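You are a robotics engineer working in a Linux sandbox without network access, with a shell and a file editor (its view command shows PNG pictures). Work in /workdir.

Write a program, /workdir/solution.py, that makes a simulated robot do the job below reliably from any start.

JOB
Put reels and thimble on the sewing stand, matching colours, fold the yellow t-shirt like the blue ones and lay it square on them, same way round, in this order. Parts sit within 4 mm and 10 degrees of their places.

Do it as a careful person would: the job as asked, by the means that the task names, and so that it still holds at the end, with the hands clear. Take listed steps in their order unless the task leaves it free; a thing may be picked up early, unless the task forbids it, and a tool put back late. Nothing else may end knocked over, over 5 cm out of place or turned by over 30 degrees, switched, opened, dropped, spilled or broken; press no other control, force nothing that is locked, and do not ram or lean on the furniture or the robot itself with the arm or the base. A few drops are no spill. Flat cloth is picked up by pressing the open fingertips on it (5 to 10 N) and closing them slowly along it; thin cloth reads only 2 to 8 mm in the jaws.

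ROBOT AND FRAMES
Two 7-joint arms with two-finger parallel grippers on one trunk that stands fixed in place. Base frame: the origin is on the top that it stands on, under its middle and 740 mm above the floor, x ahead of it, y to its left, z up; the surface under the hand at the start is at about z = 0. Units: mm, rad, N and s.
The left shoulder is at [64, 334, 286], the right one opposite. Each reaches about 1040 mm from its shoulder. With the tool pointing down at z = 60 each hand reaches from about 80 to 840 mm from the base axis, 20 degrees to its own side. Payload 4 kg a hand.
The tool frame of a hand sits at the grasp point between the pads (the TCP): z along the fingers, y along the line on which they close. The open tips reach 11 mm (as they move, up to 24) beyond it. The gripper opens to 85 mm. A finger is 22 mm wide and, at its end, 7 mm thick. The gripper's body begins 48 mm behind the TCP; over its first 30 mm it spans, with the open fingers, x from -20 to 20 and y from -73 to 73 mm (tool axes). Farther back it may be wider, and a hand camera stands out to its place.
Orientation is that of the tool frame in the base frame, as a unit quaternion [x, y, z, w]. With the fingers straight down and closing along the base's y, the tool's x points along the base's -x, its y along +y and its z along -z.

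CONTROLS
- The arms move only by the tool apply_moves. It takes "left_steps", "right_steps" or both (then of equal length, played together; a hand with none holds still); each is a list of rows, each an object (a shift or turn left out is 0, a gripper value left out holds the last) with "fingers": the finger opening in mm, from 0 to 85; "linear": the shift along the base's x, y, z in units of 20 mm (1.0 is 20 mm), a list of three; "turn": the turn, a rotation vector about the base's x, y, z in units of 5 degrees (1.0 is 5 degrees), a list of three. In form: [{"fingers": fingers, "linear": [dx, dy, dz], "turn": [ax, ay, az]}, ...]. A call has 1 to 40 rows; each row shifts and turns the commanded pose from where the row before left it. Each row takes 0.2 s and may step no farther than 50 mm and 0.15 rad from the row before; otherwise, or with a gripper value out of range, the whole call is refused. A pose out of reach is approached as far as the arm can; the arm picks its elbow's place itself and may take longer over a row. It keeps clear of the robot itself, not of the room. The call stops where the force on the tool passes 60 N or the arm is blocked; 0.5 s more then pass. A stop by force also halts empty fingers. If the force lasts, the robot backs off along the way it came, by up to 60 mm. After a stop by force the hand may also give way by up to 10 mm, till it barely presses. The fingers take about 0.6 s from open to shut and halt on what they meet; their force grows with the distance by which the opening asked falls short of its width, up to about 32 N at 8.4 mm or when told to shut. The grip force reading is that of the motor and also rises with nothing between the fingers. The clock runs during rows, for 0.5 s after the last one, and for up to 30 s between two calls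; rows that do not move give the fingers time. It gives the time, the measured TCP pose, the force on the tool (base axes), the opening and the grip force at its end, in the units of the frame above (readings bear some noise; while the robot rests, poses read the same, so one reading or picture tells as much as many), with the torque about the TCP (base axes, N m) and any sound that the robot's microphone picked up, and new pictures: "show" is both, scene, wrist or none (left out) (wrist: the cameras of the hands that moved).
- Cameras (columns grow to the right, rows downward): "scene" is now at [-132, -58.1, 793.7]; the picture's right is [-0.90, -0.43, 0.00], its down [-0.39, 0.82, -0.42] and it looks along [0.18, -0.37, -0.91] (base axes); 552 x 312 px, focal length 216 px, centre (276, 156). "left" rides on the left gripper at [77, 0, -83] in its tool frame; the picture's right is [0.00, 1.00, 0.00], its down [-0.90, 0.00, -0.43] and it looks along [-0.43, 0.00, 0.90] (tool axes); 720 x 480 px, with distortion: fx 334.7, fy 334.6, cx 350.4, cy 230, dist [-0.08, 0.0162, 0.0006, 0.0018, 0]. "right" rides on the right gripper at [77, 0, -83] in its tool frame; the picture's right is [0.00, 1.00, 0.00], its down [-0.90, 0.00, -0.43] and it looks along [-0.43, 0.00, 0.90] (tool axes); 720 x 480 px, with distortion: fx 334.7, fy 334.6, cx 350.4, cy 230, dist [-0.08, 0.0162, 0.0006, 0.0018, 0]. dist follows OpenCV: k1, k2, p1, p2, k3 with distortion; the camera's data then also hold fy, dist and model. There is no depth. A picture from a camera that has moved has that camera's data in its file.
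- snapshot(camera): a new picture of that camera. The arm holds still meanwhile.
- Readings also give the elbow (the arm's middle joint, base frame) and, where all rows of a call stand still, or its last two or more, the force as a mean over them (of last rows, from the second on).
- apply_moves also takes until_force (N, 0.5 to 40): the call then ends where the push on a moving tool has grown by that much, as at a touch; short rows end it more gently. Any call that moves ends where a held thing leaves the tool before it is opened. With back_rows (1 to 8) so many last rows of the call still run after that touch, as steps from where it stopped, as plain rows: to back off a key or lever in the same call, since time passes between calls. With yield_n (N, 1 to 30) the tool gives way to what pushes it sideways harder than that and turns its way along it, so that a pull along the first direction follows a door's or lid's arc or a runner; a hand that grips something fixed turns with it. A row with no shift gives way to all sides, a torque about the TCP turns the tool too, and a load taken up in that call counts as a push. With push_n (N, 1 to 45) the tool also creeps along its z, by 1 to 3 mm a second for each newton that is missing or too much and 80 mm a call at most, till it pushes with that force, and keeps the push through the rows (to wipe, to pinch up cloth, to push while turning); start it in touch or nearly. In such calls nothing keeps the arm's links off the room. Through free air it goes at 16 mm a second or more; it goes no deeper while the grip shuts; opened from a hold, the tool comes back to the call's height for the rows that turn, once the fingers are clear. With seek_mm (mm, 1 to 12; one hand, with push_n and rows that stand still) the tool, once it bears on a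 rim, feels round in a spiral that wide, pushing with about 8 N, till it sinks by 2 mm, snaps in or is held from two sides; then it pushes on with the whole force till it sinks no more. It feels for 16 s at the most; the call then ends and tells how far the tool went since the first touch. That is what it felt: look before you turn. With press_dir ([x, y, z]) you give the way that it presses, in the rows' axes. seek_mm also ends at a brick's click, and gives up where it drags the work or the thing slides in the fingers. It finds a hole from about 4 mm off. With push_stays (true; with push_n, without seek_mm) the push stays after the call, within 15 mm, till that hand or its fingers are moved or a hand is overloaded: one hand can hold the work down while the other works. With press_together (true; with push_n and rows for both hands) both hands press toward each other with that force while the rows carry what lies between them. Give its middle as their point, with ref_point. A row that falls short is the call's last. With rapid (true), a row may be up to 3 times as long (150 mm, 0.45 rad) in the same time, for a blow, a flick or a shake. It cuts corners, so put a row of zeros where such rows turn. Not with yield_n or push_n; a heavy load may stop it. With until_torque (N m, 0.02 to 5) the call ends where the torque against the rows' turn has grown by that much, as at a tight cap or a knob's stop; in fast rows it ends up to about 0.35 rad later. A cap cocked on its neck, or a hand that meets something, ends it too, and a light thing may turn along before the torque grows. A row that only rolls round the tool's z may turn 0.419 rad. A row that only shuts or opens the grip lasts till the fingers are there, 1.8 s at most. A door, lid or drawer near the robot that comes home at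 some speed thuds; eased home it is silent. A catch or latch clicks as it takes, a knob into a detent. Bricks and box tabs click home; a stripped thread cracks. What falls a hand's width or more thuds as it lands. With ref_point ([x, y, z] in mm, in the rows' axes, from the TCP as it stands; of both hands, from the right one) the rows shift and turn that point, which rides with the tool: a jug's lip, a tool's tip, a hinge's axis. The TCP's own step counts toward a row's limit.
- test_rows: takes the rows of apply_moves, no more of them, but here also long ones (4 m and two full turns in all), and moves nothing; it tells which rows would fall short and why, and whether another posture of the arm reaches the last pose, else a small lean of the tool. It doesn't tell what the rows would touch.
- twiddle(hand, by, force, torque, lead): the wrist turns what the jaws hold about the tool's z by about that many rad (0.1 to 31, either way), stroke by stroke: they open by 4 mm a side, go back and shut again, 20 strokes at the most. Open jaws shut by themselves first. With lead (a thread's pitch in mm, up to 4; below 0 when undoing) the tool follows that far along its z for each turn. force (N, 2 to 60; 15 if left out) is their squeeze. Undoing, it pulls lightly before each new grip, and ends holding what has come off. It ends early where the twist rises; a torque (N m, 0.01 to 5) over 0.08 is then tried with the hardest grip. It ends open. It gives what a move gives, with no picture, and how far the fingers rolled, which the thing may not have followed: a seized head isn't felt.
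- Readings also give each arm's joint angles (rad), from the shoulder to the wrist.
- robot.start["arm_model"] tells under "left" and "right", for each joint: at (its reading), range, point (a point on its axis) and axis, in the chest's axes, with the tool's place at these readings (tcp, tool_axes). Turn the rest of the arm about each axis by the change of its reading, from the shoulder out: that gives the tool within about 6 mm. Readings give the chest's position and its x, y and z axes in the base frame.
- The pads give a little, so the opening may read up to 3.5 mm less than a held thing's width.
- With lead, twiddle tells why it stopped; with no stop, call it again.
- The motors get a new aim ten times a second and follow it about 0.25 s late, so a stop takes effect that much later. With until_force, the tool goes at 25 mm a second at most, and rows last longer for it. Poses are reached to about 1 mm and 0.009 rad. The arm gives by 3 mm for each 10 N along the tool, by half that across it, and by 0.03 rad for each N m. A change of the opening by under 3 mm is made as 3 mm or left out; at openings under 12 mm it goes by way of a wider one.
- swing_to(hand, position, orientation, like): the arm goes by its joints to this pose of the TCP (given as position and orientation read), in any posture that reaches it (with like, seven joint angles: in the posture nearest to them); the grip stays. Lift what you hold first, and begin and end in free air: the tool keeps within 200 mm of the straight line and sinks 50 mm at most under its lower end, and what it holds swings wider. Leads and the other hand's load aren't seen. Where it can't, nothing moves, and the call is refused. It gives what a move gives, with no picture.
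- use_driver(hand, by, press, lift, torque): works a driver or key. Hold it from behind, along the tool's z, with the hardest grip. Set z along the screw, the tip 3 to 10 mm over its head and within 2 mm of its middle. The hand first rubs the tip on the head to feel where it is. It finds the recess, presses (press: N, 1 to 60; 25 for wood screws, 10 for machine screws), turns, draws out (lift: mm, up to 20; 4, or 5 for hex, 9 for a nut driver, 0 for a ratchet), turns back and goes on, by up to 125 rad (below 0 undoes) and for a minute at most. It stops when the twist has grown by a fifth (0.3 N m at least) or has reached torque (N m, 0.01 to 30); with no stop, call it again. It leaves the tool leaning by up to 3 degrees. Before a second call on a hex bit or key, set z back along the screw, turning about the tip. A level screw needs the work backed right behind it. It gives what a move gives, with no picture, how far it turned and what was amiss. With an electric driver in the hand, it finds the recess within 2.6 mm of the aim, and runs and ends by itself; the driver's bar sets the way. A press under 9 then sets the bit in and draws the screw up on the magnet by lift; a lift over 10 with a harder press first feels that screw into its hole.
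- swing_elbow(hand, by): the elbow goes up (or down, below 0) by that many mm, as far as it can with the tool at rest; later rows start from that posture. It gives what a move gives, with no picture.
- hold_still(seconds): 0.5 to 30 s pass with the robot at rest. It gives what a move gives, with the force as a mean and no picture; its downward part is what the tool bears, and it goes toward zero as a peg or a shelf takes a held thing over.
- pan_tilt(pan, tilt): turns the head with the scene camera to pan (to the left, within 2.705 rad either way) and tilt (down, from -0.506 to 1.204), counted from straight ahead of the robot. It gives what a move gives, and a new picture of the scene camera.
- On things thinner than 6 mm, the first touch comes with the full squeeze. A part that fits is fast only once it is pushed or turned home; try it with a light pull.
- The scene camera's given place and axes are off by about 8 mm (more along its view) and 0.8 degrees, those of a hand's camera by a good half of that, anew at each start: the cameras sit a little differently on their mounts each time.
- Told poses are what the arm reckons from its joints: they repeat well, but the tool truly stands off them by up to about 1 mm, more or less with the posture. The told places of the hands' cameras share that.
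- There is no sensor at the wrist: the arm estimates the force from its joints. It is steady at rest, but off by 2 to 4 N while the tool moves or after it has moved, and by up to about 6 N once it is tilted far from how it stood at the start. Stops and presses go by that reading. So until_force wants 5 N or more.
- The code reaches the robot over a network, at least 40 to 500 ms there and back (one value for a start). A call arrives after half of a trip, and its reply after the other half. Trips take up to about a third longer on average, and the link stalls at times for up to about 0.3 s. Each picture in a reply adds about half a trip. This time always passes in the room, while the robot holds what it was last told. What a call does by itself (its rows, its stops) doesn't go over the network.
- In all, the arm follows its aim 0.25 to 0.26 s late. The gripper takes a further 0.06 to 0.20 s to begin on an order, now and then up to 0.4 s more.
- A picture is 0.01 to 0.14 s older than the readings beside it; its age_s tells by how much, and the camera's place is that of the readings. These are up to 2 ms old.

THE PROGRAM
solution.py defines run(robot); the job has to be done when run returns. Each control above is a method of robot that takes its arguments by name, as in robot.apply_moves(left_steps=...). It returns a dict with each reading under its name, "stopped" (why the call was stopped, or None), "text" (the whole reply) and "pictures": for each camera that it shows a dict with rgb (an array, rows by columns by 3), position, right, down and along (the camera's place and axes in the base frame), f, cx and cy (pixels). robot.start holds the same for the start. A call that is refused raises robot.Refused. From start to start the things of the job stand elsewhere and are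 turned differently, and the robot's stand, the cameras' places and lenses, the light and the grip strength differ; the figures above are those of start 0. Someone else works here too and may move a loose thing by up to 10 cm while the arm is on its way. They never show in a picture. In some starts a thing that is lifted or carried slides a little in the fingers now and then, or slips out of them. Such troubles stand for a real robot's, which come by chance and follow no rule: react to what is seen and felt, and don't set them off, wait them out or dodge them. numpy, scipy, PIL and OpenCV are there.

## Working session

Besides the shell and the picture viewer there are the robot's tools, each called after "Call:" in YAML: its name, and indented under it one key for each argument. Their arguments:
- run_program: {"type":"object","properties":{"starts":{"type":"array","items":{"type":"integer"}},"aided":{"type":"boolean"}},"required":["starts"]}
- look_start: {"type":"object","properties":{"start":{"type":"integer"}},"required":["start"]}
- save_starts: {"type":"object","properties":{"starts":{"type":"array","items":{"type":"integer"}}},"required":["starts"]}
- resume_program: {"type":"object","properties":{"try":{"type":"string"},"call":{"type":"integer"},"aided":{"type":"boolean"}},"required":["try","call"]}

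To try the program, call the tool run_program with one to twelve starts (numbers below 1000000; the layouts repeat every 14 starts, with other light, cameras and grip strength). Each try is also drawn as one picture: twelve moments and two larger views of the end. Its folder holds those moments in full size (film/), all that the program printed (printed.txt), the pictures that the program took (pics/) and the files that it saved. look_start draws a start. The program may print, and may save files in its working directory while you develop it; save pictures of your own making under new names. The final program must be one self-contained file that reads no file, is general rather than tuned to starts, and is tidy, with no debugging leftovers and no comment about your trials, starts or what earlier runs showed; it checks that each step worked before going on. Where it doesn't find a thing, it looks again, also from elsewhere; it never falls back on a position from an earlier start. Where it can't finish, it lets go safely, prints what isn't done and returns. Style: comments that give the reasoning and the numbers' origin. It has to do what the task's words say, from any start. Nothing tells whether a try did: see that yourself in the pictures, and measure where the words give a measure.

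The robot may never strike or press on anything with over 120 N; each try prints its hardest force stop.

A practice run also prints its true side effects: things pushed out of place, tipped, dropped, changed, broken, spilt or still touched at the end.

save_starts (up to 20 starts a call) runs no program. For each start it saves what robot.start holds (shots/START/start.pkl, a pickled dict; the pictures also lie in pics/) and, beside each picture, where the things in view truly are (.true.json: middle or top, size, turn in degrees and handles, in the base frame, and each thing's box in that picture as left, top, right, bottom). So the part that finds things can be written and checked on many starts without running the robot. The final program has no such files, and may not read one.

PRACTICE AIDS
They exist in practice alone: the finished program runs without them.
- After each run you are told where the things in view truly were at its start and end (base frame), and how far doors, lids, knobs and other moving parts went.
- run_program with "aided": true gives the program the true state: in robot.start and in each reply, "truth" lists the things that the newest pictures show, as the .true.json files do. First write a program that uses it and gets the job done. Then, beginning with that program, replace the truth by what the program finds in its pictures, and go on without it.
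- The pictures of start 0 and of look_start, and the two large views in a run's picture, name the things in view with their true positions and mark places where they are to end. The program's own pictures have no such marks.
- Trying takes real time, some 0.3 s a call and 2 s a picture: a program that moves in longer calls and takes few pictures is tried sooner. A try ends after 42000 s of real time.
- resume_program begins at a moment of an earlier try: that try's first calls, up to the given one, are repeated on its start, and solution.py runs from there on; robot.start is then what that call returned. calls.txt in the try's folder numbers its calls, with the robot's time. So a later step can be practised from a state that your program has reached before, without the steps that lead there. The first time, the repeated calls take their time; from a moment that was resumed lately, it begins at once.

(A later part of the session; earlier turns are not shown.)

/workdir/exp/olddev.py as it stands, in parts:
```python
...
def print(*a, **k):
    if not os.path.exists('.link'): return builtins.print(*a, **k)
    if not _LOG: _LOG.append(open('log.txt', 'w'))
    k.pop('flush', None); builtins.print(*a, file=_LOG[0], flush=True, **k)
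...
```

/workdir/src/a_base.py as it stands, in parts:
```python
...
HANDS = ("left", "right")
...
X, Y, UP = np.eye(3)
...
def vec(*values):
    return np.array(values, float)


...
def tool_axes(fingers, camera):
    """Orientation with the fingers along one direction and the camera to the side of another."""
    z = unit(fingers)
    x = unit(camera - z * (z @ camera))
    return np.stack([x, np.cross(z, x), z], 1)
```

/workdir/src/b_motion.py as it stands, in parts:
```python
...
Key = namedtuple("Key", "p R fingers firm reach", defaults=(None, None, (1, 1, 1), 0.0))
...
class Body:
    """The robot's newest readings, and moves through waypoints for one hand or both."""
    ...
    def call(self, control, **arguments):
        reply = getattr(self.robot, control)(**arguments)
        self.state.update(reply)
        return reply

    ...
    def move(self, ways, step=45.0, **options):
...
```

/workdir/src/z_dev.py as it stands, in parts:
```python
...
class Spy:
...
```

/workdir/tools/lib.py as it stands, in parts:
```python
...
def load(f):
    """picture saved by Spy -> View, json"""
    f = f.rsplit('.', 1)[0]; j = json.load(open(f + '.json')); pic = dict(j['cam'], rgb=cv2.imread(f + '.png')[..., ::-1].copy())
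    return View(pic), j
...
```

```bash
cd /workdir; cat src/c_camera.py src/z_dev.py; cat exp/e8.py
```

```text
# ---------------------------------------------------------------- cameras

def sample(image, uv):
    """Bilinear samples of a picture at an array of (column, row) pairs."""
    grid = np.float32(uv).reshape(len(uv), -1, 2)
    values = cv2.remap(image, grid, None, cv2.INTER_LINEAR, borderMode=cv2.BORDER_REPLICATE)
    return values.reshape(uv.shape[:-1] + image.shape[2:])


def outline(corners, spacing, closed=True):
    """Evenly spread points along a polygon, and the direction of the edge at each."""
    corners = np.asarray(corners, float)
    points, directions = [], []
    for a, b in zip(corners, np.roll(corners, -1, 0) if closed else corners[1:]):
        count = max(int(round(norm(b - a) / spacing)), 1)
        points += [a + (b - a) * (k + 0.5) / count for k in range(count)]
        directions += [unit(b - a)] * count
    return np.array(points), np.array(directions)


class View:
    """A picture with its camera's pose and lens."""

    def __init__(self, picture):
        self.rgb = np.float32(picture["rgb"])
        self.eye = vec(*picture["position"])
        self.R = Rot.from_matrix(np.array([picture[k] for k in ("right", "down", "along")]).T).as_matrix()
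        self.focal = vec(picture["f"], picture.get("fy", picture["f"]))
        self.centre = vec(picture["cx"], picture["cy"])
        self.dist = vec(*picture.get("dist", [0] * 5))
        self.clear = np.full(self.rgb.shape[:2], 255, np.uint8)
        # Colours are kept as log(R/G), log(G/B) and log brightness, each taken
        # against the picture's grey parts: that removes colour cast and exposure.
        logs = np.log(cv2.GaussianBlur(self.rgb, (0, 0), 0.8) + 4)
        self.colour = np.dstack([logs[..., 0] - logs[..., 1], logs[..., 1] - logs[..., 2], logs.max(2)])
        some = self.colour[::4, ::4].reshape(-1, 3)
        grey = some[(np.abs(some[:, :2]).max(1) < 0.25) & (some[:, 2] > np.percentile(some[:, 2], 30))]
        self.colour -= np.median(grey, 0) if len(grey) > 200 else np.float32([0, 0, 4.9])

    def corrected(self, fix):
        """The same picture from a camera that is shifted by fix[:3] and turned by fix[3:] in its own axes."""
        view = copy(self)
        view.eye = self.eye + self.R @ fix[:3]
        view.R = self.R @ Rot.from_rotvec(fix[3:]).as_matrix()
        return view

    def _bend(self, xy):
        k1, k2, p1, p2, k3 = self.dist
        x, y = xy[..., 0], xy[..., 1]
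        r = np.minimum(x * x + y * y, 4)  # the polynomial only holds inside the picture
        radial = r * (k1 + r * (k2 + r * k3))
        return np.stack([x * radial + 2 * p1 * x * y + p2 * (r + 2 * x * x),
                         y * radial + 2 * p2 * x * y + p1 * (r + 2 * y * y)], -1)

    def project(self, points):
        local = (points - self.eye) @ self.R
        xy = np.clip(local[..., :2] / np.maximum(local[..., 2:], 1e-3), -8, 8)
        return (xy + self._bend(xy)) * self.focal + self.centre

    def rays(self, uv):
        xy = bent = (np.asarray(uv, float) - self.centre) / self.focal
        for _ in range(6):
            xy = bent - self._bend(xy)
        return unit(np.concatenate([xy, np.ones_like(xy[..., :1])], -1) @ self.R.T)

    def ground(self, uv, z=0.0):
        """The points at height z that these pixels show."""
        rays = self.rays(uv)
        return self.eye + rays * (z - self.eye[2]) / np.minimum(rays[..., 2:], -0.05)

    def shows(self, uv):
        inside = ((uv > 2) & (uv < vec(*self.clear.shape[::-1]) - 3)).all(-1)
        return inside & (sample(self.clear, uv) > 250)

    def hide(self, centres, radii):
        """Marks what a chain of balls covers."""
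        depth = (centres - self.eye) @ self.R[:, 2]
        ring = np.array([toward(a) for a in np.arange(0, 6.2, 0.5)])
        for k in range(len(centres) - 1):
            if depth[k:k + 2].min() > 40:
                rims = [c + r * ring @ tool_axes(c - self.eye, self.R[:, 0]).T
                        for c, r in zip(centres[k:k + 2], radii[k:k + 2])]
                cv2.fillConvexPoly(self.clear, cv2.convexHull(np.int32(self.project(np.vstack(rims)))), 0)


# A hand camera is off by about 4.5 mm and 0.45 degrees (data sheet).
MOUNT_ERROR = vec(4.5, 4.5, 6, 0.008, 0.008, 0.008)
# The outline that one wide-open pad shows to the camera, in the tool frame: the
# pad is 22 mm wide, 7 mm thick and 37 mm long, 42.5 mm off the axis, and it ends
# 11 mm beyond the TCP.  Its rounded corners are left out.
PAD_EDGES = (((11, 49.3, 2), (11, 49.3, 8)), ((10.3, 49, 10.3), (10.3, 44, 10.3)),
             ((7, 42.5, 11), (-6, 42.5, 11)), ((-10.3, 42.7, 5), (-10.3, 42.7, -24)))


def mount_fix(view, light, tcp, R):
    """How a hand camera truly sits, from where the dark pads are in `light`, its mean log picture."""
    share = np.linspace(0, 1, 10)[:, None]
    edges = np.array([vec(*a) + share * (vec(*b) - a) for a, b in PAD_EDGES])
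    pads = [tcp + (edges * (1, side, 1)) @ R.T for side in (1, -1)]
    fix = np.zeros(6)
    for span, step in ((42, 1.0), (4, 0.25), (1.5, 0.125)):
        shifts = np.mgrid[-span:span + step:step, -span:span + step:step].reshape(2, -1).T[:, None]
        found = []
        for side, pad in zip((1, -1), pads):
            uv = view.corrected(fix).project(pad)
            outward = (side * unit(np.gradient(uv, axis=1))[..., ::-1] * (-1, 1)).reshape(-1, 2)
            spots = uv.reshape(-1, 2) + shifts
            contrast = sample(light, spots + 1.2 * outward) - sample(light, spots - 1.2 * outward)
            best = (contrast / np.sqrt(np.abs(contrast) + 0.05)).sum(1).argmax()
            found.append(spots[best].mean(0))

        def misfit(x):
            shown = [view.corrected(x * MOUNT_ERROR).project(pad).mean((0, 1)) for pad in pads]
            return np.append((np.array(shown) - found) / 0.4, x)

        fix = least_squares(misfit, fix / MOUNT_ERROR).x * MOUNT_ERROR
    return fix


class Eyes:
    """Takes pictures, corrects the hand cameras' poses and masks the robot itself."""

    def __init__(self, body):
        self.body = body
        self.lights = {h: [] for h in HANDS}
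        self.fix = {h: np.zeros(6) for h in HANDS}
        for hand in HANDS:
            self.view(hand, body.state["pictures"][hand])

    def look(self, camera):
        return self.view(camera, self.body.call("snapshot", camera=camera)["pictures"][camera])

    def view(self, camera, picture):
        body, view = self.body, View(picture)
        if camera in HANDS:
            tcp, R, half = body.position(camera), body.axes(camera), body.opening(camera) / 2
            if half > 42 and len(self.lights[camera]) < 6:
                # In the mean of several pictures the background blurs and the pads stay sharp.
                self.lights[camera].append(view.colour[..., 2])
                self.fix[camera] = mount_fix(view, np.mean(self.lights[camera], 0), tcp, R)
            view = view.corrected(self.fix[camera])
            for side in (1, -1):
                finger = np.array([(0, half + 4, finger_reach(2 * half) - 6), (0, half + 7, -22),
                                   (0, half + 10, -40), (0, 50, -70), (0, 0, -75)])
                view.hide(tcp + (finger * (1, side, 1)) @ R.T, (13, 15, 20, 30, 36))
                view.clear[430:] = 0
        for hand, arm in body.arm.items():
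            balls = body.balls(hand)
            chain = [0, 3, 6] if hand == camera else [0, 3, 6, 8, 12, 15, 13, 14, 16, 17]
            view.hide(np.vstack([at(arm.shoulder, 30), arm.shoulder, balls[chain]]),
                      np.append((50, 55), arm.radius[chain] + 12))
        return view


def yellow(colour):
    """Mustard cloth has far less blue than wood has, and less red."""
    red, green = colour[..., 0], colour[..., 1]
    return (green - 1.5 * red > 0.24) & (red > -0.03) & (green > 0.28)


def blue(colour):
    return (colour[..., 0] < -0.15) & (colour[..., 1] < -0.25)


class Plan:
    """A view from straight above, put together from pictures, of what lies at one height."""

    def __init__(self, views, middle, half, cell=2.0, z=4.0):
        self.cell, self.z = cell, z
        self.corner = middle[:2] - half
        counts = np.int_(2 * np.broadcast_to(half, 2) / cell)
        self.points = self.world(np.mgrid[:counts[0], :counts[1]].T)
        self.colour = np.zeros(self.points.shape, np.float32)
        best = np.zeros(self.points.shape[:2])
        for view in views:
            uv = view.project(self.points)
            sharpness = view.shows(uv) * view.focal[0] * (view.eye[2] - z) ** 2 / norm(self.points - view.eye) ** 3
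            self.colour[sharpness > best] = sample(view.colour, uv)[sharpness > best]
            best = np.maximum(best, sharpness)
        self.seen = best > 0

    def world(self, cells):
        xy = self.corner + self.cell * np.asarray(cells, float)
        return np.concatenate([xy, np.full_like(xy[..., :1], self.z)], -1)

    def cells(self, points):
        return (points[..., :2] - self.corner) / self.cell

    def patch(self, mask):
        """The largest connected part of a mask, without holes."""
        labels, count = ndimage.label(ndimage.binary_opening(mask))
        if not count:
            return labels > 0
        return ndimage.binary_fill_holes(labels == np.bincount(labels[labels > 0]).argmax())

    def contour(self, mask):
        found = cv2.findContours(np.uint8(mask), cv2.RETR_EXTERNAL, cv2.CHAIN_APPROX_NONE)[0]
        return self.world(max(found, key=len)[:, 0])


# ================= development only
import os, time, json, builtins, pickle, traceback
np.set_printoptions(precision=1, suppress=True, linewidth=160)
_LOG = []
def log(*a):
    if not os.path.exists('.link'): return builtins.print(*a)
    if not _LOG: _LOG.append(open('log.txt', 'w'))
    builtins.print(*a, file=_LOG[0], flush=True)
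class Spy:
    def __init__(s, robot):
        s._r = robot; s.start = robot.start; s.Refused = robot.Refused; s.n = 0; s.k = 0; s.truth = {}; s.t = robot.start.get('time_s', 0); s.tag = ''; s.st = {}
        if 'left_position' not in s.start: s.start = dict(s.start, **{k: v for k, v in robot.hold_still(seconds=0.5).items() if k != 'pictures'})
        if 'arm_model' not in s.start: s.start = dict(s.start, arm_model=ARM_MODEL)
        s.note(s.start); globals()['SPY'] = s
    def note(s, r):
        s.st.update({k: v for k, v in r.items() if k.startswith(('left_', 'right_', 'head'))})
        for t in r.get('truth', []):
            if t['name'] == 'folded blue t-shirt' and t['centre'][2] < 20: continue
            s.truth[t['name']] = t
    def shirt(s):
        t = s.truth.get('yellow t-shirt')
        if t: log('   SHIRT', np.int_(t['own_corners']).tolist(), np.int_(t['neck']).tolist(), t['lies_open'], t['top_z'])
        return t
    def __getattr__(s, name):
        def f(**kw):
            t = time.time(); s.n += 1
            try: r = getattr(s._r, name)(**kw)
            except s.Refused as e:
                log(f'#{s.n} {name} REFUSED', e); raise
            s.note(r); who = [f.name for f in traceback.extract_stack()[:-1] if f.name not in ('call', 'play', 'move', 'shift', 'grip', 'snap', '<listcomp>', '<dictcomp>', '<lambda>')][-1]
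            hs = [h for h in HANDS if h + '_steps' in kw or kw.get('hand') == h]
            extra = [l[:170] for l in r['text'].split('\n') if not l.startswith(('time_s', 'left_', 'right_', 'chest', 'head', 'taken', 'stopped')) and 'joints allow' not in l]
            if 'time_s' in r:
                n = len(kw.get(hs[0] + '_steps', [])) if hs else ''
                log(f"#{s.n} {who}{'' if name == 'apply_moves' else ':' + name} {n} t{r['time_s']:.0f} +{r['time_s'] - s.t:.1f} r{time.time() - t:.0f}",
                    *[f"{h[0]}:{np.round(r[h + '_position']).astype(int).tolist()} w{r[h + '_grip_width']} F{r[h + '_ft_force']} q{np.round(r[h + '_joint angles'], 1).tolist()}".replace(', ', ',') for h in hs],
                    (r['stopped'] or '').replace('the force on the tool changed by as much as was asked', 'TOUCH').split('; the commanded')[0][:150], extra or '')
                s.t = r['time_s']
            for cam, pic in r['pictures'].items():
                s.k += 1; nm = f'v{s.k:03d}_{cam}_{s.tag or who}'
                cv2.imwrite(nm + '.png', pic['rgb'][..., ::-1]); log(f'#{s.n} pic', nm)
                json.dump(dict(cam={k: (v.tolist() if hasattr(v, 'tolist') else v) for k, v in pic.items() if k != 'rgb'}, truth=s.truth, call=s.n, st=s.st), open(nm + '.json', 'w'))
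            return r
        return f
ARM_MODEL = {'left': {'at': [0.83671, 0.64839, 0.11659, 0.72867, -0.07138, 1.76732, 2.38377], 'range': [[-3.05433, 3.05433], [-2.19911, 2.19911], [-3.05433, 3.05433], [0.03491, 2.53073], [-3.05433, 3.05433], [-2.04204, 2.04204], [-3.05433, 3.05433]], 'point': [[60.0, 330.0, -128.3], [64.0, 333.6, 0.0], [153.8, 243.5, 167.7], [234.6, 144.5, 335.0], [378.8, -0.6, 375.2], [454.2, -72.2, 395.9], [454.1, -72.3, 228.4]], 'axis': [[0.0, 0.0, -1.0], [0.7425, 0.6699, 0.0], [0.4045, -0.4484, 0.7971], [0.6754, 0.7341, 0.0702], [0.7124, -0.6741, 0.1952], [0.6872, 0.7264, 0.0002], [0.0001, 0.0002, -1.0]], 'slides': [False, False, False, False, False, False, False], 'tcp': [454.1, -72.2, 86.4], 'tool_axes': [[-1.0, -0.0001, -0.0001], [-0.0001, 1.0, 0.0002], [0.0001, 0.0002, -1.0]]}, 'right': {'at': [-1.35577, 0.4105, 0.31556, 1.40848, -0.12531, 1.34355, -1.46398], 'range': [[-3.05433, 3.05433], [-2.19911, 2.19911], [-3.05433, 3.05433], [0.03491, 2.53073], [-3.05433, 3.05433], [-2.04204, 2.04204], [-3.05433, 3.05433]], 'point': [[60.0, -330.0, -128.3], [54.7, -331.1, 0.0], [66.4, -414.5, 192.9], [90.6, -497.0, 385.1], [75.7, -699.4, 337.1], [65.1, -802.1, 313.2], [64.9, -801.9, 145.7]], 'axis': [[0.0, 0.0, 1.0], [0.977, 0.2133, 0.0], [-0.0851, 0.3899, -0.9169], [0.9895, -0.0752, -0.1238], [0.1019, 0.9688, 0.2261], [0.9946, -0.1041, -0.0022], [0.0021, -0.001, 1.0]], 'slides': [False, False, False, False, False, False, False], 'tcp': [64.6, -801.8, 3.7], 'tool_axes': [[-1.0, -0.0025, 0.0021], [-0.0025, 1.0, 0.001], [-0.0021, 0.001, -1.0]]}}

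def sideways(h, tilt=0):
    t = np.radians(tilt)
    return tool_axes(vec(0, -SIDE[h] * np.cos(t), -np.sin(t)), vec(0, SIDE[h] * np.sin(t), -np.cos(t)))
def C(p, R=None, f=None, firm=(1, 1, 1)): return Key(np.array(p, float), R, f, firm, BITE)
def seq(*L): return {k: [l[k] for l in L] for k in L[0]}
FLAT = (25, 1, 3)
def corners(b, fake=None):
    if FAKE: return np.array(fake, float)
    t = SPY.shirt(); return np.array(t['own_corners'] + [t['neck']])
def pinch(b, spots, w=30):
    b.move({h: [C(at(p, 110), R, w, FLAT), C(at(p, 30), R, w, FLAT)] for h, (p, R) in spots.items()})
    low = {h: b.position(h, 23)[2] - 11 * abs(b.axes(h)[2, 0]) for h in spots}
    b.shift({h: -(low[h] + 0.5) * UP for h in spots}, step=10)
    b.grip(spots, 0)
    return all(b.opening(h) > 0.6 for h in spots)
def look(b, c, tag, half=150, z=330):
    b.move({h: Key(at(c, z) + SIDE[h] * half * Y, tool_axes(-UP, b.axes(h)[:, 0]), 85) for h in HANDS})
    SPY.tag = tag
    for h in HANDS: b.call('snapshot', camera=h)
    SPY.tag = ''
def release(b, hands, w=25):
    b.grip(hands, w)
    b.shift({k: vec(0, 0, 70) for k in hands}, step=25)
def laid(L, h, mu=0.7):
    k = L + mu * h; Lt = k - np.sqrt(k * k - L * L + h * h)
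    return Lt + mu * Lt * np.arccosh(1 + h / (mu * Lt))
def arc(p, q, R, rise, z=14):
    return [C(at(p + (q - p) * (1 - np.cos(a)) / 2, 6 + (z - 6) * a / np.pi + rise * np.sin(a)), R, None, (2, 1, 3)) for a in np.linspace(0, np.pi, 7)[1:]]
def choose(b, options): return min(options, key=b.effort)
def flips(hands): return [dict(zip(hands, s)) for s in (((1, 1), (1, -1), (-1, 1), (-1, -1)) if len(hands) == 2 else ((1,), (-1,)))]
def run(robot):
    global FAKE
    FAKE = 'Fake' in str(type(robot))
    b = Body(Spy(robot))
    if FAKE: robot.room = b.room
    n = int(os.environ.get('V', 0)) if FAKE else int(os.getcwd().split('start')[-1]) // 14
    for nm in ('sewing stand',):
        if nm in SPY.truth: b.room.things[nm] = [(*SPY.truth[nm]['centre'][:2], 70, 70)]
    t = SPY.truth['leaflet']; u = toward(np.radians(t['yaw']))
    b.room.things['leaflet'] = [(*(vec(*t['centre']) + s * u)[:2], r, z) for s in (-170, -85, 0, 85, 170) for r, z in ((45, 270), (90, 100))]
    pile = SPY.truth['folded blue t-shirt']
    c = np.array(SPY.shirt()['centre'])
    h = HANDS[n % 2]; o = OTHER[h]
    eyes = Eyes(b) if not FAKE else None
    b.call('pan_tilt', pan=-0.45, tilt=0.85)
    yc = -290; xc = 340; D = tool_axes(-UP, X); mid = vec(xc, yc, 0)
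    b.move({o: C(at(mid, 300) + SIDE[o] * 300 * Y, D), h: C(at(c, 250), D, 45, FLAT)})
    if n % 3 == 2:
        tip = np.array(SPY.truth['yellow t-shirt']['corners'][3]); u = unit(at(tip - c)); v = np.cross(UP, u)
        if not pinch(b, {h: (tip - 8 * u, tool_axes(-UP, v * np.sign(v[0])))}): return
    else:
        b.move({h: C(at(c, 45), D, 45, FLAT)}, step=25)
        b.shift({h: -40 * UP}, step=5, until_force=6)
        b.grip([h], 0)
    if b.opening(h) < .6: return
    for k in range(2):
        s = SIDE[h] * Y; far = 330 if k == 0 and n % 3 != 2 else 500
        b.move({h: [C(at(mid - 60 * s, far - 150), D), C(at(mid - 200 * s, far + 30), D), C(at(mid + 40 * s, far - 110), D), C(at(mid + 270 * s, 170), D)],
                o: [C(at(mid - 400 * s, 330), D, 85), C(at(mid - 450 * s, 330), D, 85), C(at(mid - 300 * s, 280), D, 85), C(at(mid - 120 * s, 200), D, 85)]})
        SPY.tag = 'trail'
        if FAKE: end = mid - 130 * s
        else:
            plan = Plan([eyes.look(o)], mid, 400); P = plan.points[plan.patch(yellow(plan.colour))]
            r = norm((P - b.position(h))[:, :2]) * ((P - b.position(h)) @ s < 0); end = P[r > r.max() - 8].mean(0); log('   END', end); SPY.shirt()
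        u = unit(at(b.position(h) - end)); v = np.cross(UP, u)
        if not pinch(b, {o: (end + 5 * u, tool_axes(-UP, v * np.sign(v[0])))}): return
        if k == 0:
            b.grip([h], 60); h, o = o, h
    d = norm(b.position(h, 23) - b.position(o, 23)); log('   LENGTH', d)
    def both(x, z, tilt): return {k: C([x, yc + SIDE[k] * d / 2, z], tool_axes(sideways(k, tilt)[:, 2], X), None, (1, 1, 3)) for k in HANDS}
    b.move(both(400, 430, 65))
    SPY.tag = 'diag'; b.call('snapshot', camera='scene'); SPY.shirt()
    b.shift({k: SIDE[k] * (560 - d) / 2 * Y for k in HANDS}, step=4, until_force=6)
    d = norm(b.position(h, BITE) - b.position(o, BITE)) - 15; log('   LENGTH', d + 15)
    b.call('snapshot', camera='scene'); SPY.shirt()
    if min(b.opening(k) for k in HANDS) < .5: return
    b.move(seq(both(580, 360, 65), both(450, 220, 70), both(175, 25, 80)), step=35)
    release(b, HANDS, 40)
    look(b, vec(350, yc, 0), 'diag')
    s = SIDE[o]
    K = corners(b, [(175, yc + s * 260, 0), (370, yc, 0), (175, yc - s * 260, 0), (490, yc + s * 110, 0), (300, yc, 0)])
    i = max((0, 1), key=lambda i: min(norm(K[i] - K[3 - i]), 320) + 0.5 * max(K[i, 0], K[3 - i, 0])); j = 3 - i
    if not 250 < norm(K[i] - K[j]) < 400: return
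    hem = 'left' if K[i, 1] > K[j, 1] else 'right'; slv = OTHER[hem]
    u = unit(at(K[j] - K[i])); v = np.cross(UP, u); v *= np.sign(v @ (K[4] - K[i]))
    P = {hem: at(K[i]) + 12 * u + 8 * v, slv: at(K[j]) + 10 * v}
    e = SIDE[slv] * Y; xf = 190.; y0 = -285 * Y - 215 * e
    S = min(flips(HANDS), key=lambda S: b.effort({k: [C(at(P[k], 8), tool_axes(-UP, S[k] * u), None, FLAT), C(y0 + 338 * e * (k == slv) + vec(170, 0, 150), tool_axes(-UP, S[k] * e))] for k in HANDS}))
    if not pinch(b, {k: (P[k], tool_axes(-UP, S[k] * u)) for k in HANDS}): return
    b.move({k: C(at(b.position(k), 260)) for k in HANDS})
    def two(xh, zh, xs, zs, tilt=90):
        R = {k: tool_axes(sideways(k, tilt)[:, 2] + X * (90 - tilt) / 60, S[k] * e) for k in HANDS}
        return {hem: C(y0 + 12 * e + vec(xh, 0, zh), R[hem], None, (1, 1, 3)), slv: C(y0 + 322 * e + vec(xs, 0, zs), R[slv], None, (1, 1, 3))}
    b.move(two(430, 470, 430, 555, 60))
    b.call('hold_still', seconds=0.5)
    SPY.tag = 'side'; b.call('snapshot', camera='scene'); SPY.shirt()
    way = [two(xf + 440, 425, xf + 440, 510, 60), two(xf + 265, 245, xf + 240, 330, 75)]
    if n // 2 == 2:
        b.move(seq(*way, two(215, 14, 130, 14)), step=35)
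        release(b, HANDS); look(b, vec(370, -285, 0), 'flat'); SPY.shirt()
        look(b, vec(370, -285, 0), 'flat', 150, 180)
        return
    b.move(seq(*way, two(xf + 252 - laid(307, 115), 115, xf + 340 - laid(480, 190), 190)), step=35)
    b.call('snapshot', camera='scene'); SPY.shirt()
    b.move(seq(two(xf, 55, xf, 135), two(xf + 30, 38, xf + 80, 85), two(xf + 48, 18, xf + 135, 18)), step=25)
    release(b, HANDS)
    look(b, vec(350, -285, 0), 'flap1')
    F = np.zeros((5, 3)); F[1 - i] = y0 + (xf + 252) * X; F[3 - (1 - i)] = y0 + 340 * e + (xf + 340) * X; F[4] = y0 + 420 * e + (xf + 95) * X; F[i] = y0 + (xf + 60) * X
    K = corners(b, F)
    A, B, N = K[1 - i], K[2 + i], K[4]
    if not 280 < norm(A - B) < 390 or min(A[2], B[2]) < -15: return
    u = turn(UP, -SIDE[slv] * np.arcsin(157 / norm(at(N - A)))) @ unit(at(N - A)); v = np.cross(u, UP) * SIDE[slv]
    log('   AXIS', u * 100, v * 100, 'tip', (B - A) @ u, (B - A) @ v, 'neck', (N - A) @ u)
    mid = at(A) - 157 * v; L = (N - A) @ u + 10
    P = {hem: at(A) + 12 * u - 8 * v, slv: at(B) - 10 * v}
    DD = {k: (P[k] - mid) @ v - 97 for k in HANDS}
    R = {k: w[0].R for k, w in choose(b, [{k: [C(at(p, 8), tool_axes(-UP, S[k] * u), None, FLAT) for p in (P[k], P[k] - 2 * DD[k] * v)] for k in HANDS} for S in flips(HANDS)]).items()}
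    if not pinch(b, {k: (P[k], R[k]) for k in HANDS}): return
    b.move({k: arc(P[k], P[k] - 2 * DD[k] * v, R[k], 0.7 * DD[k], 20) for k in HANDS}, step=30)
    release(b, HANDS)
    look(b, vec(330, -285, 0), 'flap2'); SPY.shirt()
    if n // 2 in (0, 3, 5) and slv == 'left':
        P = {'left': mid + (L - 28) * u + 80 * v, 'right': mid + (L - 28) * u - 80 * v}; R = {'left': tool_axes(-UP, v), 'right': tool_axes(-UP, v)}
        b.move({k: C(at(P[k], 250) + SIDE[k] * 60 * (X + Y), R[k]) for k in P})
    else:
        P = {'right': mid + (L - 30) * u}; R = {'right': tool_axes(-UP, v)}
        b.move({'left': C([400, 200, 300], sideways('left', 90))})
    if not pinch(b, {k: (P[k], R[k]) for k in P}, 40): return
    b.move({k: arc(P[k], P[k] - (L - 40) * u, R[k], 140, 28) for k in P}, step=35)
    release(b, list(P), 30)
    look(b, vec(330, -285, 0), 'half'); SPY.shirt()
    g = 'left'
    b.move({'right': C([380, -620, 300], sideways('right', 90))})
    w = toward(np.radians(pile['yaw'] + 90)); pc = at(pile['centre'])
    if n // 6 == 0: p, a, q, z = mid + (L / 2 - 22) * u, u, pc - 100 * w, -w      # by the fold edge
    else: p, a, q, z = mid + 30 * u, -u, pc + 85 * w, w                         # by the collar end
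    s = min((1, -1), key=lambda s: sum(b.posture(g, C(pp, tool_axes(-UP, s * np.cross(UP, aa))))[0][6] ** 2 for pp, aa in ((p, a), (q, z))))
    R1, R2 = (tool_axes(-UP, s * np.cross(UP, aa)) for aa in (a, z))
    b.move({g: [C(at(p, 150), R1, 65, FLAT), C(at(p, 50), R1, 65, FLAT)]})
    b.shift({g: -50 * UP}, step=5, until_force=7)
    b.grip([g], 0)
    b.move({g: [C(at(p - 60 * a, 160), R1), C(at(p - 150 * a, 300), R1)]}, step=30)
    SPY.tag = 'carry'; b.call('snapshot', camera='scene')
    b.move({g: C(at(q - 215 * z, 290), R2)}, step=30)
    b.call('snapshot', camera='scene')
    b.move({g: [C(at(q - 215 * z, 240), R2), C(at(q - 120 * z, 190), R2), C(at(q - 40 * z, 120), R2), C(at(q, 62), R2)]}, step=25)
    release(b, [g], 60)
    b.move({g: Key(at(pc, 250), R2, 85)}); SPY.tag = 'end'; b.call('snapshot', camera=g); SPY.shirt()
```

```bash
cd /workdir; cat tools/mk.sh tools/dry.py tools/fake.py tools/lib.py tools/ortho.py tools/mont.py
```

```text
#!/bin/bash
# mk.sh exp files... : development build
cd /workdir; cat src/[a-y]_*.py src/z_dev.py "$@" > solution.py; python3 -m py_compile solution.py && echo built
import sys, time
exec(open('/workdir/solution.py').read()); exec(open('/workdir/tools/fake.py').read())
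for s in sys.argv[1:]:
    f = Fake(int(s)); t = time.time(); run(f); print(s, 'cpu', round(time.time() - t, 1), 'sim', round(f.t), len(f.bad))
"""Offline kinematic stand-in for the robot (min-norm IK with clamping); exec after the src files."""
class Fake:
    class Refused(Exception): pass
    def __init__(s, start, verbose=True):
        s.start = pickle.load(open(f'/workdir/shots/{start}/start.pkl', 'rb')); s.verbose = verbose
        th = {}
        for c in ('scene', 'left', 'right'):
            for t in json.load(open(f'/workdir/shots/{start}/pics/000_{c}.true.json'))['things']: th[(t['name'], t['centre'][2])] = t
        s.start['truth'] = list(th.values())
        s.arm = {h: Arm(h, s.start['arm_model'][h], vec(*s.start['chest position'])) for h in HANDS}
        s.q = {h: vec(*s.start[h + '_joint angles']) for h in HANDS}; s.w = {h: 85. for h in HANDS}; s.t = 0; s.bad = []; s.room = None
    def reply(s, text=''):
        r = dict(stopped=None, text='time_s' + text, time_s=s.t, pictures={})
        for h in HANDS:
            p, R, _ = s.arm[h].pose(s.q[h])
            r.update({h + '_position': p.tolist(), h + '_orientation': Rot.from_matrix(R).as_quat().tolist(), h + '_joint angles': s.q[h].tolist(),
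                      h + '_grip_width': max(s.w[h], 3.), h + '_ft_force': [0, 0, 0]})
        return r
    def track(s, h, p, R):
        a = s.arm[h]; q = s.q[h].copy(); P = np.vstack([np.zeros(7), 1e-5 * np.eye(7)])
        for _ in range(12):
            t, M, _b = a.poses(q + P)
            e = np.hstack([(p - t) / 1000, Rot.from_matrix(R @ M.transpose(0, 2, 1)).as_rotvec() * 0.5])
            if norm(e[0]) < 1e-4: break
            J = -(e[1:] - e[0]).T / 1e-5
            d = J.T @ np.linalg.solve(J @ J.T + 1e-4 * np.eye(6), e[0])
            lock = (q + d > a.limits[:, 1]) & (q >= a.limits[:, 1]) | (q + d < a.limits[:, 0]) & (q <= a.limits[:, 0])
            J[:, lock] = 0; d = J.T @ np.linalg.solve(J @ J.T + 1e-4 * np.eye(6), e[0])
            q = np.clip(q + np.clip(d, -.3, .3), *a.limits.T)
        dq = np.abs(q - s.q[h]).max(); s.q[h] = q
        return norm(e[0, :3]) * 1000, norm(e[0, 3:]) * 2, dq
    def apply_moves(s, left_steps=None, right_steps=None, **kw):
        rows = {h: r for h, r in zip(HANDS, (left_steps, right_steps)) if r}
        cmd = {h: s.arm[h].pose(s.q[h])[:2] for h in rows}; text = ''; gap = 1e9; wgap = 1e9; jump = 0
        for i in range(len(next(iter(rows.values())))):
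            dt = 0.2
            for h, r in rows.items():
                d = vec(*r[i].get('linear', (0, 0, 0))) * 20; w = np.radians(vec(*r[i].get('turn', (0, 0, 0))) * 5); k = 3 if kw.get('rapid') else 1
                assert norm(d) <= 50 * k and norm(w) <= .15 * k and len(r) <= 40
                s.w[h] = r[i].get('fingers', s.w[h])
                cmd[h] = cmd[h][0] + d, Rot.from_rotvec(w).as_matrix() @ cmd[h][1]
                ep, er, dq = s.track(h, *cmd[h]); dt = max(dt, dq / 0.8); jump = max(jump, dq)
                if (ep > 3 or er > .03) and 'SHORT' not in text: text += f'\nSHORT {h} row {i} {ep:.0f}mm {er:.2f}rad q={np.round(s.q[h], 2).tolist()}'
            s.t += dt
            B = [s.arm[h].pose(s.q[h])[2] for h in HANDS]; rad = s.arm['left'].radius
            gap = min(gap, (norm(B[0][:, None] - B[1]) - rad[:, None] - rad).min())
            if s.room: wgap = min(wgap, min((np.minimum(s.room.gap(b), b[:, 2]) - rad)[1:-2].min() for b in B))
        if gap < 5: text += f'\nARMS {gap:.0f}'
        if wgap < 0: text += f'\nROOM {wgap:.0f}'
        if jump > .6: text += f'\nJUMP {jump:.1f}'
        if text: s.bad.append(text.replace('\n', ' '))
        s.t += .6; r = s.reply(text)
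        if 'until_force' in kw: r['stopped'] = 'the force on the tool changed by as much as was asked'
        return r
    def hold_still(s, **k): return s.reply()
    def pan_tilt(s, **k): return s.reply()
    def snapshot(s, **k): return dict(stopped=None, text='taken', pictures={})
    def swing_elbow(s, hand, by):
        p, R, _ = s.arm[hand].pose(s.q[hand]); s.q[hand] = s.arm[hand].elbow_up(p, R); s.track(hand, p, R); s.t += 1.5; return s.reply()
    def swing_to(s, hand, position, orientation, like):
        s.q[hand] = vec(*like); s.track(hand, vec(*position), Rot.from_quat(orientation).as_matrix()); s.t += 5; return s.reply()
import glob, sys
for _f in sorted(glob.glob('/workdir/src/[a-z]_*.py')): exec(compile(open(_f).read(), _f, 'exec'))
def load(f):
    """picture saved by Spy -> View, json"""
    f = f.rsplit('.', 1)[0]; j = json.load(open(f + '.json')); pic = dict(j['cam'], rgb=cv2.imread(f + '.png')[..., ::-1].copy())
    return View(pic), j
def tool(st, h): return vec(*st[h + '_position']), Rot.from_quat(st[h + '_orientation']).as_matrix()
def grid(T, cols, out='/workdir/pics/m.png'):
    H = max(t.shape[0] for t in T); W = max(t.shape[1] for t in T)
    T = [np.pad(np.uint8(np.clip(t, 0, 255)), ((0, H - t.shape[0] + 2), (0, W - t.shape[1] + 2), (0, 0))) for t in T]
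    while len(T) % cols: T.append(T[0] * 0)
    cv2.imwrite(out, np.vstack([np.hstack(T[i:i + cols]) for i in range(0, len(T), cols)])[..., ::-1])
def text(im, s, p=(3, 13), c=(255, 255, 255)):
    p = tuple(int(a) for a in p); cv2.putText(im, s, p, 0, 0.42, (0, 0, 0), 3); cv2.putText(im, s, p, 0, 0.42, c, 1); return im
"""ortho.py run tags [starts] : rows = tries, columns = stages, top-down views"""
exec(open('/workdir/tools/lib.py').read())
class Rb:
    def __init__(s, st): s.start = dict(st, arm_model=ARM_MODEL); s.start['chest position'] = [0, 0, 285.7]
def replay(d):
    """all pictures of a try as corrected views"""
    out = []; eyes = None
    for f in sorted(glob.glob(d + '/v*.png')):
        j = json.load(open(f[:-4] + '.json')); _, cam, tag = os.path.basename(f)[:-4].split('_', 2)
        if eyes is None:
            eyes = Eyes.__new__(Eyes); eyes.body = Body(Rb(j['st'])); eyes.lights = {h: [] for h in HANDS}; eyes.fix = {h: np.zeros(6) for h in HANDS}
        out.append((f, cam, tag, j, eyes))
    return out
def getview(rec):
    f, cam, tag, j, eyes = rec; eyes.body.state.update(j['st'])
    if 'fix' in j and cam in HANDS: eyes.fix[cam] = vec(*j['fix'][cam]); eyes.lights[cam] = [0] * 9
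    return eyes.view(cam, dict(j['cam'], rgb=cv2.imread(f)[..., ::-1].copy()))
def groups(d, tags=None):
    G = []
    for r in replay(d):
        if r[1] == 'scene' or (tags and r[2] not in tags): continue
        if G and G[-1][-1][2] == r[2] and r[3]['call'] - G[-1][-1][3]['call'] <= 1: G[-1].append(r)
        else: G.append([r])
    return G
def picture(views, mid, half, cell, z=4):
    W = []
    for v in views:
        w = copy(v); w.colour = v.rgb * (130 / np.median(v.rgb[np.abs(v.colour).max(2) < .1], 0)).astype(np.float32); W.append(w)
    p = Plan(W, mid, half, cell, z); return p, np.uint8(np.clip(p.colour, 0, 255)).copy()
if __name__ == '__main__':
    run, tags = sys.argv[1], sys.argv[2].split(','); cell = float(os.environ.get('CELL', 2.2)); rows = []
    ds = [f'/workdir/runs/{run}_start{s}' for s in sys.argv[3:]] or sorted(glob.glob(f'/workdir/runs/{run}_start*'), key=lambda d: int(d.split('start')[1]))
    for d in ds:
        row = []
        for g in groups(d, tags):
            t = g[-1][3]['truth'].get('yellow t-shirt'); V = [getview(r) for r in g]
            p = Plan(V, np.mean([v.ground(vec(350, 200)) for v in V], 0), 450, 6); m = p.patch(yellow(p.colour)); mid = (p.points[m].min(0) + p.points[m].max(0)) / 2 if m.any() else p.points.mean((0, 1))
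            p, im = picture(V, mid, vec(*eval(os.environ.get('HALF', '250,270'))), cell, 50 if g[0][2] == 'end' else 4)
            im = im[::-1].copy()
            if t and not os.environ.get('PLAIN'):
                for k, c in zip('0123N', t['own_corners'] + [t['neck']]):
                    u = p.cells(vec(*c)); text(im, k, (u[0] - 4, len(im) - u[1] + 4), (255, 120, 255))
            row.append(text(im, f"{d.split('start')[1]} {g[0][2]} #{g[0][3]['call']}"))
        rows.append(row)
    if os.environ.get('COLS'): grid(sum(rows, []), int(os.environ['COLS']))
    else:
        n = max(map(len, rows)); grid(sum([r + [r[0] * 0] * (n - len(r)) for r in rows if r], []), n)
#!/usr/bin/env python3
"""mont.py out cols scale files..."""
import sys, cv2, numpy as np, os
out, cols, scale = sys.argv[1], int(sys.argv[2]), float(sys.argv[3])
ims=[]
for f in sys.argv[4:]:
    im=cv2.imread(f)
    if im is None: continue
    ims.append((f,im))
W=max(i.shape[1] for _,i in ims); H=max(i.shape[0] for _,i in ims)
W=int(W*scale); H=int(H*scale)
T=[]
for f,im in ims:
    s=min(W/im.shape[1],H/im.shape[0])
    im=cv2.resize(im,(int(im.shape[1]*s),int(im.shape[0]*s)),interpolation=cv2.INTER_AREA if s<1 else cv2.INTER_CUBIC)
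    t=np.zeros((H,W,3),np.uint8); t[:im.shape[0],:im.shape[1]]=im
    parts=f.split('/')
    lab=os.path.basename(f)[:-4]
    if os.environ.get('LONG'): lab=[p for p in parts if 'start' in p or p.isdigit()][0]+' '+lab
    cv2.putText(t,lab,(3,13),0,0.45,(0,0,0),3); cv2.putText(t,lab,(3,13),0,0.45,(255,255,255),1)
    T.append(t)
while len(T)%cols: T.append(np.zeros((H,W,3),np.uint8))
cv2.imwrite(out,np.vstack([np.hstack(T[i:i+cols]) for i in range(0,len(T),cols)]))
```

```bash
cd /workdir; CELL=1.8 COLS=4 HALF=260,310 PLAIN=1 python3 tools/ortho.py 010 diag
```

```text
(no output)
```

View /workdir/pics/m.png

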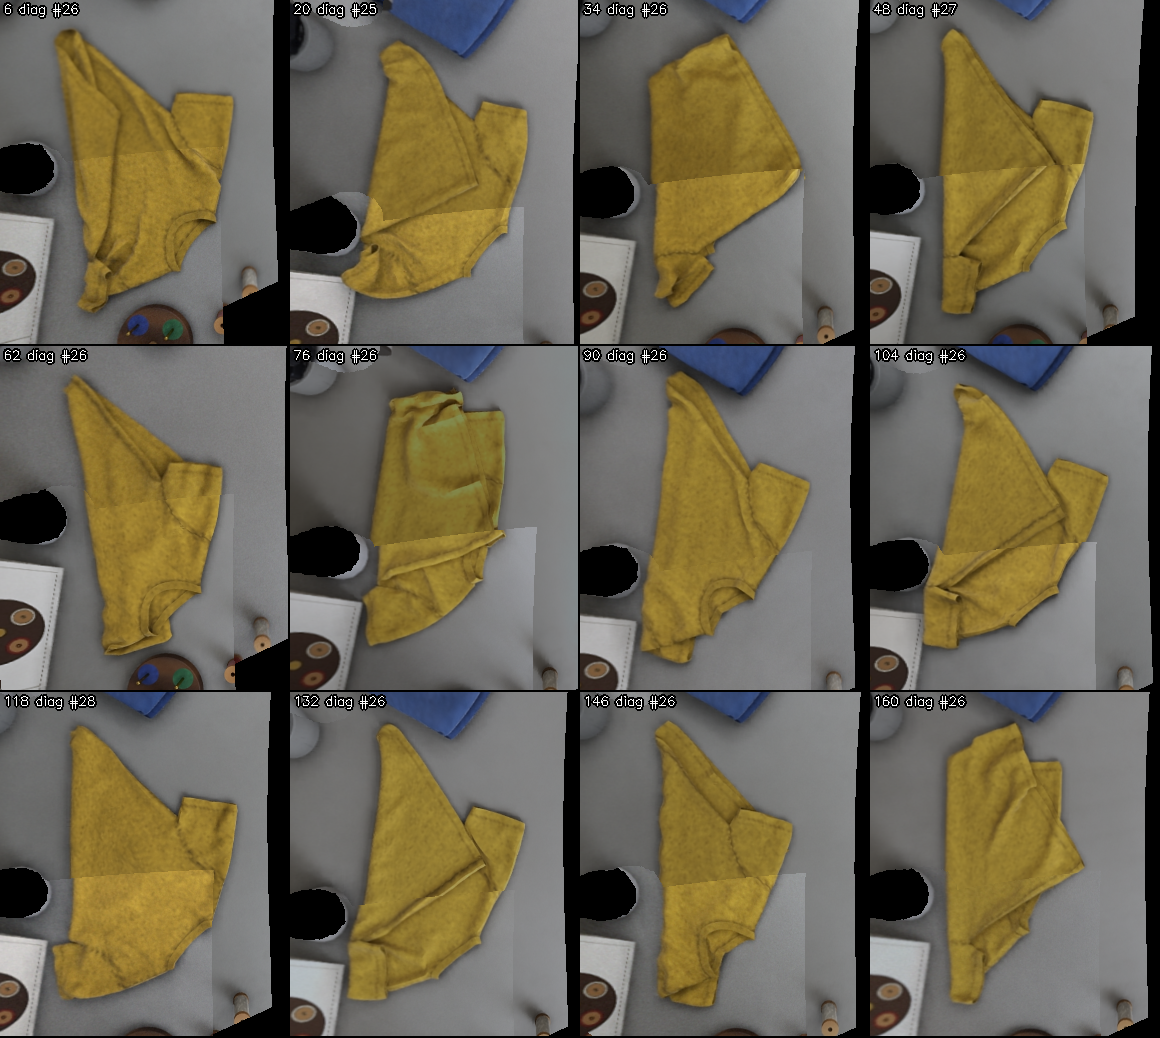

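View /workdir/start0/pics/000_scene.png

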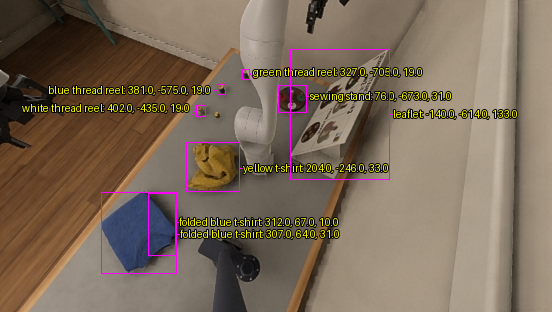

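```bash
cd /workdir; cat > exp/s1.py <<'EOF'

def run(robot):
    b = Body(Spy(robot))
    if 'Fake' in str(type(robot)): robot.room = b.room
    SPY.tag = 'start'
    for h in HANDS: b.call('snapshot', camera=h)
    SPY.tag = 'sweep'
    for pan in (-2.2, -1.1, 0, 1.1, 2.2): b.call('pan_tilt', pan=pan, tilt=1.15)
    T = SPY.truth
    shifted = T['yellow t-shirt']['centre'][1] > 0
    y0 = 210 if shifted else -240
    SPY.tag = 'survey'
    for yl, yr in ((450, -150), (150, -450)):
        b.move({'left': Key(vec(350, y0 + yl, 420), tool_axes(-UP, X), 85), 'right': Key(vec(350, y0 + yr, 420), tool_axes(-UP, X), 85)}, show='wrist')
EOF
tools/mk.sh exp/s1.py; OMP_NUM_THREADS=1 python3 tools/dry.py 0 1 2 3 4 5 6 7 8 9 10 11 12 13 2>&1 | grep -E "ROOM|ARMS|SHORT|JUMP|cpu|Error" | cut -c1-260
python3 - <<'EOF'
import pickle
for s in range(14):
    st=pickle.load(open(f'/workdir/shots/{s}/start.pkl','rb')); print(s, st['left_position'], st['right_position'], st['head pan, tilt'])
EOF
```

```text
built
0 cpu 0.2 sim 11 0
1 cpu 0.2 sim 8 0
2 cpu 0.2 sim 9 0
3 cpu 0.2 sim 8 0
4 cpu 0.2 sim 9 0
5 cpu 0.2 sim 12 0
6 cpu 0.2 sim 9 0
7 cpu 0.2 sim 9 0
8 cpu 0.2 sim 9 0
9 cpu 0.2 sim 9 0
10 cpu 0.2 sim 12 0
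11 cpu 0.2 sim 11 0
12 cpu 0.2 sim 9 0
13 cpu 0.2 sim 11 0
0 [454.4, -72.1, 372.3] [64.4, -801.7, 289.7] [-1.122, 1.143]
1 [542.9, -16.8, 291.9] [169.1, -662.6, 347.5] [-0.616, 0.927]
2 [543.2, -6.9, 293.0] [206.9, -782.0, 279.4] [-1.042, 1.108]
3 [456.0, -57.9, 371.8] [168.7, -662.9, 332.4] [-0.592, 1.019]
4 [458.8, -28.5, 372.0] [372.5, -504.3, 344.2] [-0.707, 1.072]
5 [542.3, 25.8, 283.8] [509.1, -421.8, 279.9] [-0.054, 1.175]
6 [458.8, -27.9, 372.5] [208.9, -781.6, 281.1] [-0.621, 0.977]
7 [64.4, 801.3, 306.3] [373.7, 43.6, 329.5] [0.834, 1.182]
8 [459.3, -19.2, 372.2] [207.9, -781.7, 271.0] [-0.815, 0.944]
9 [458.2, -35.9, 371.6] [208.2, -781.8, 280.1] [-0.991, 0.988]
10 [459.3, 6.4, 371.5] [510.0, -427.3, 277.8] [-0.253, 1.077]
11 [459.3, -18.7, 372.3] [70.0, -805.3, 308.5] [-0.698, 1.11]
12 [537.8, -77.8, 293.7] [206.8, -781.0, 307.8] [-0.703, 0.925]
13 [456.6, -49.6, 373.0] [372.8, -521.9, 352.5] [-0.778, 1.061]
```

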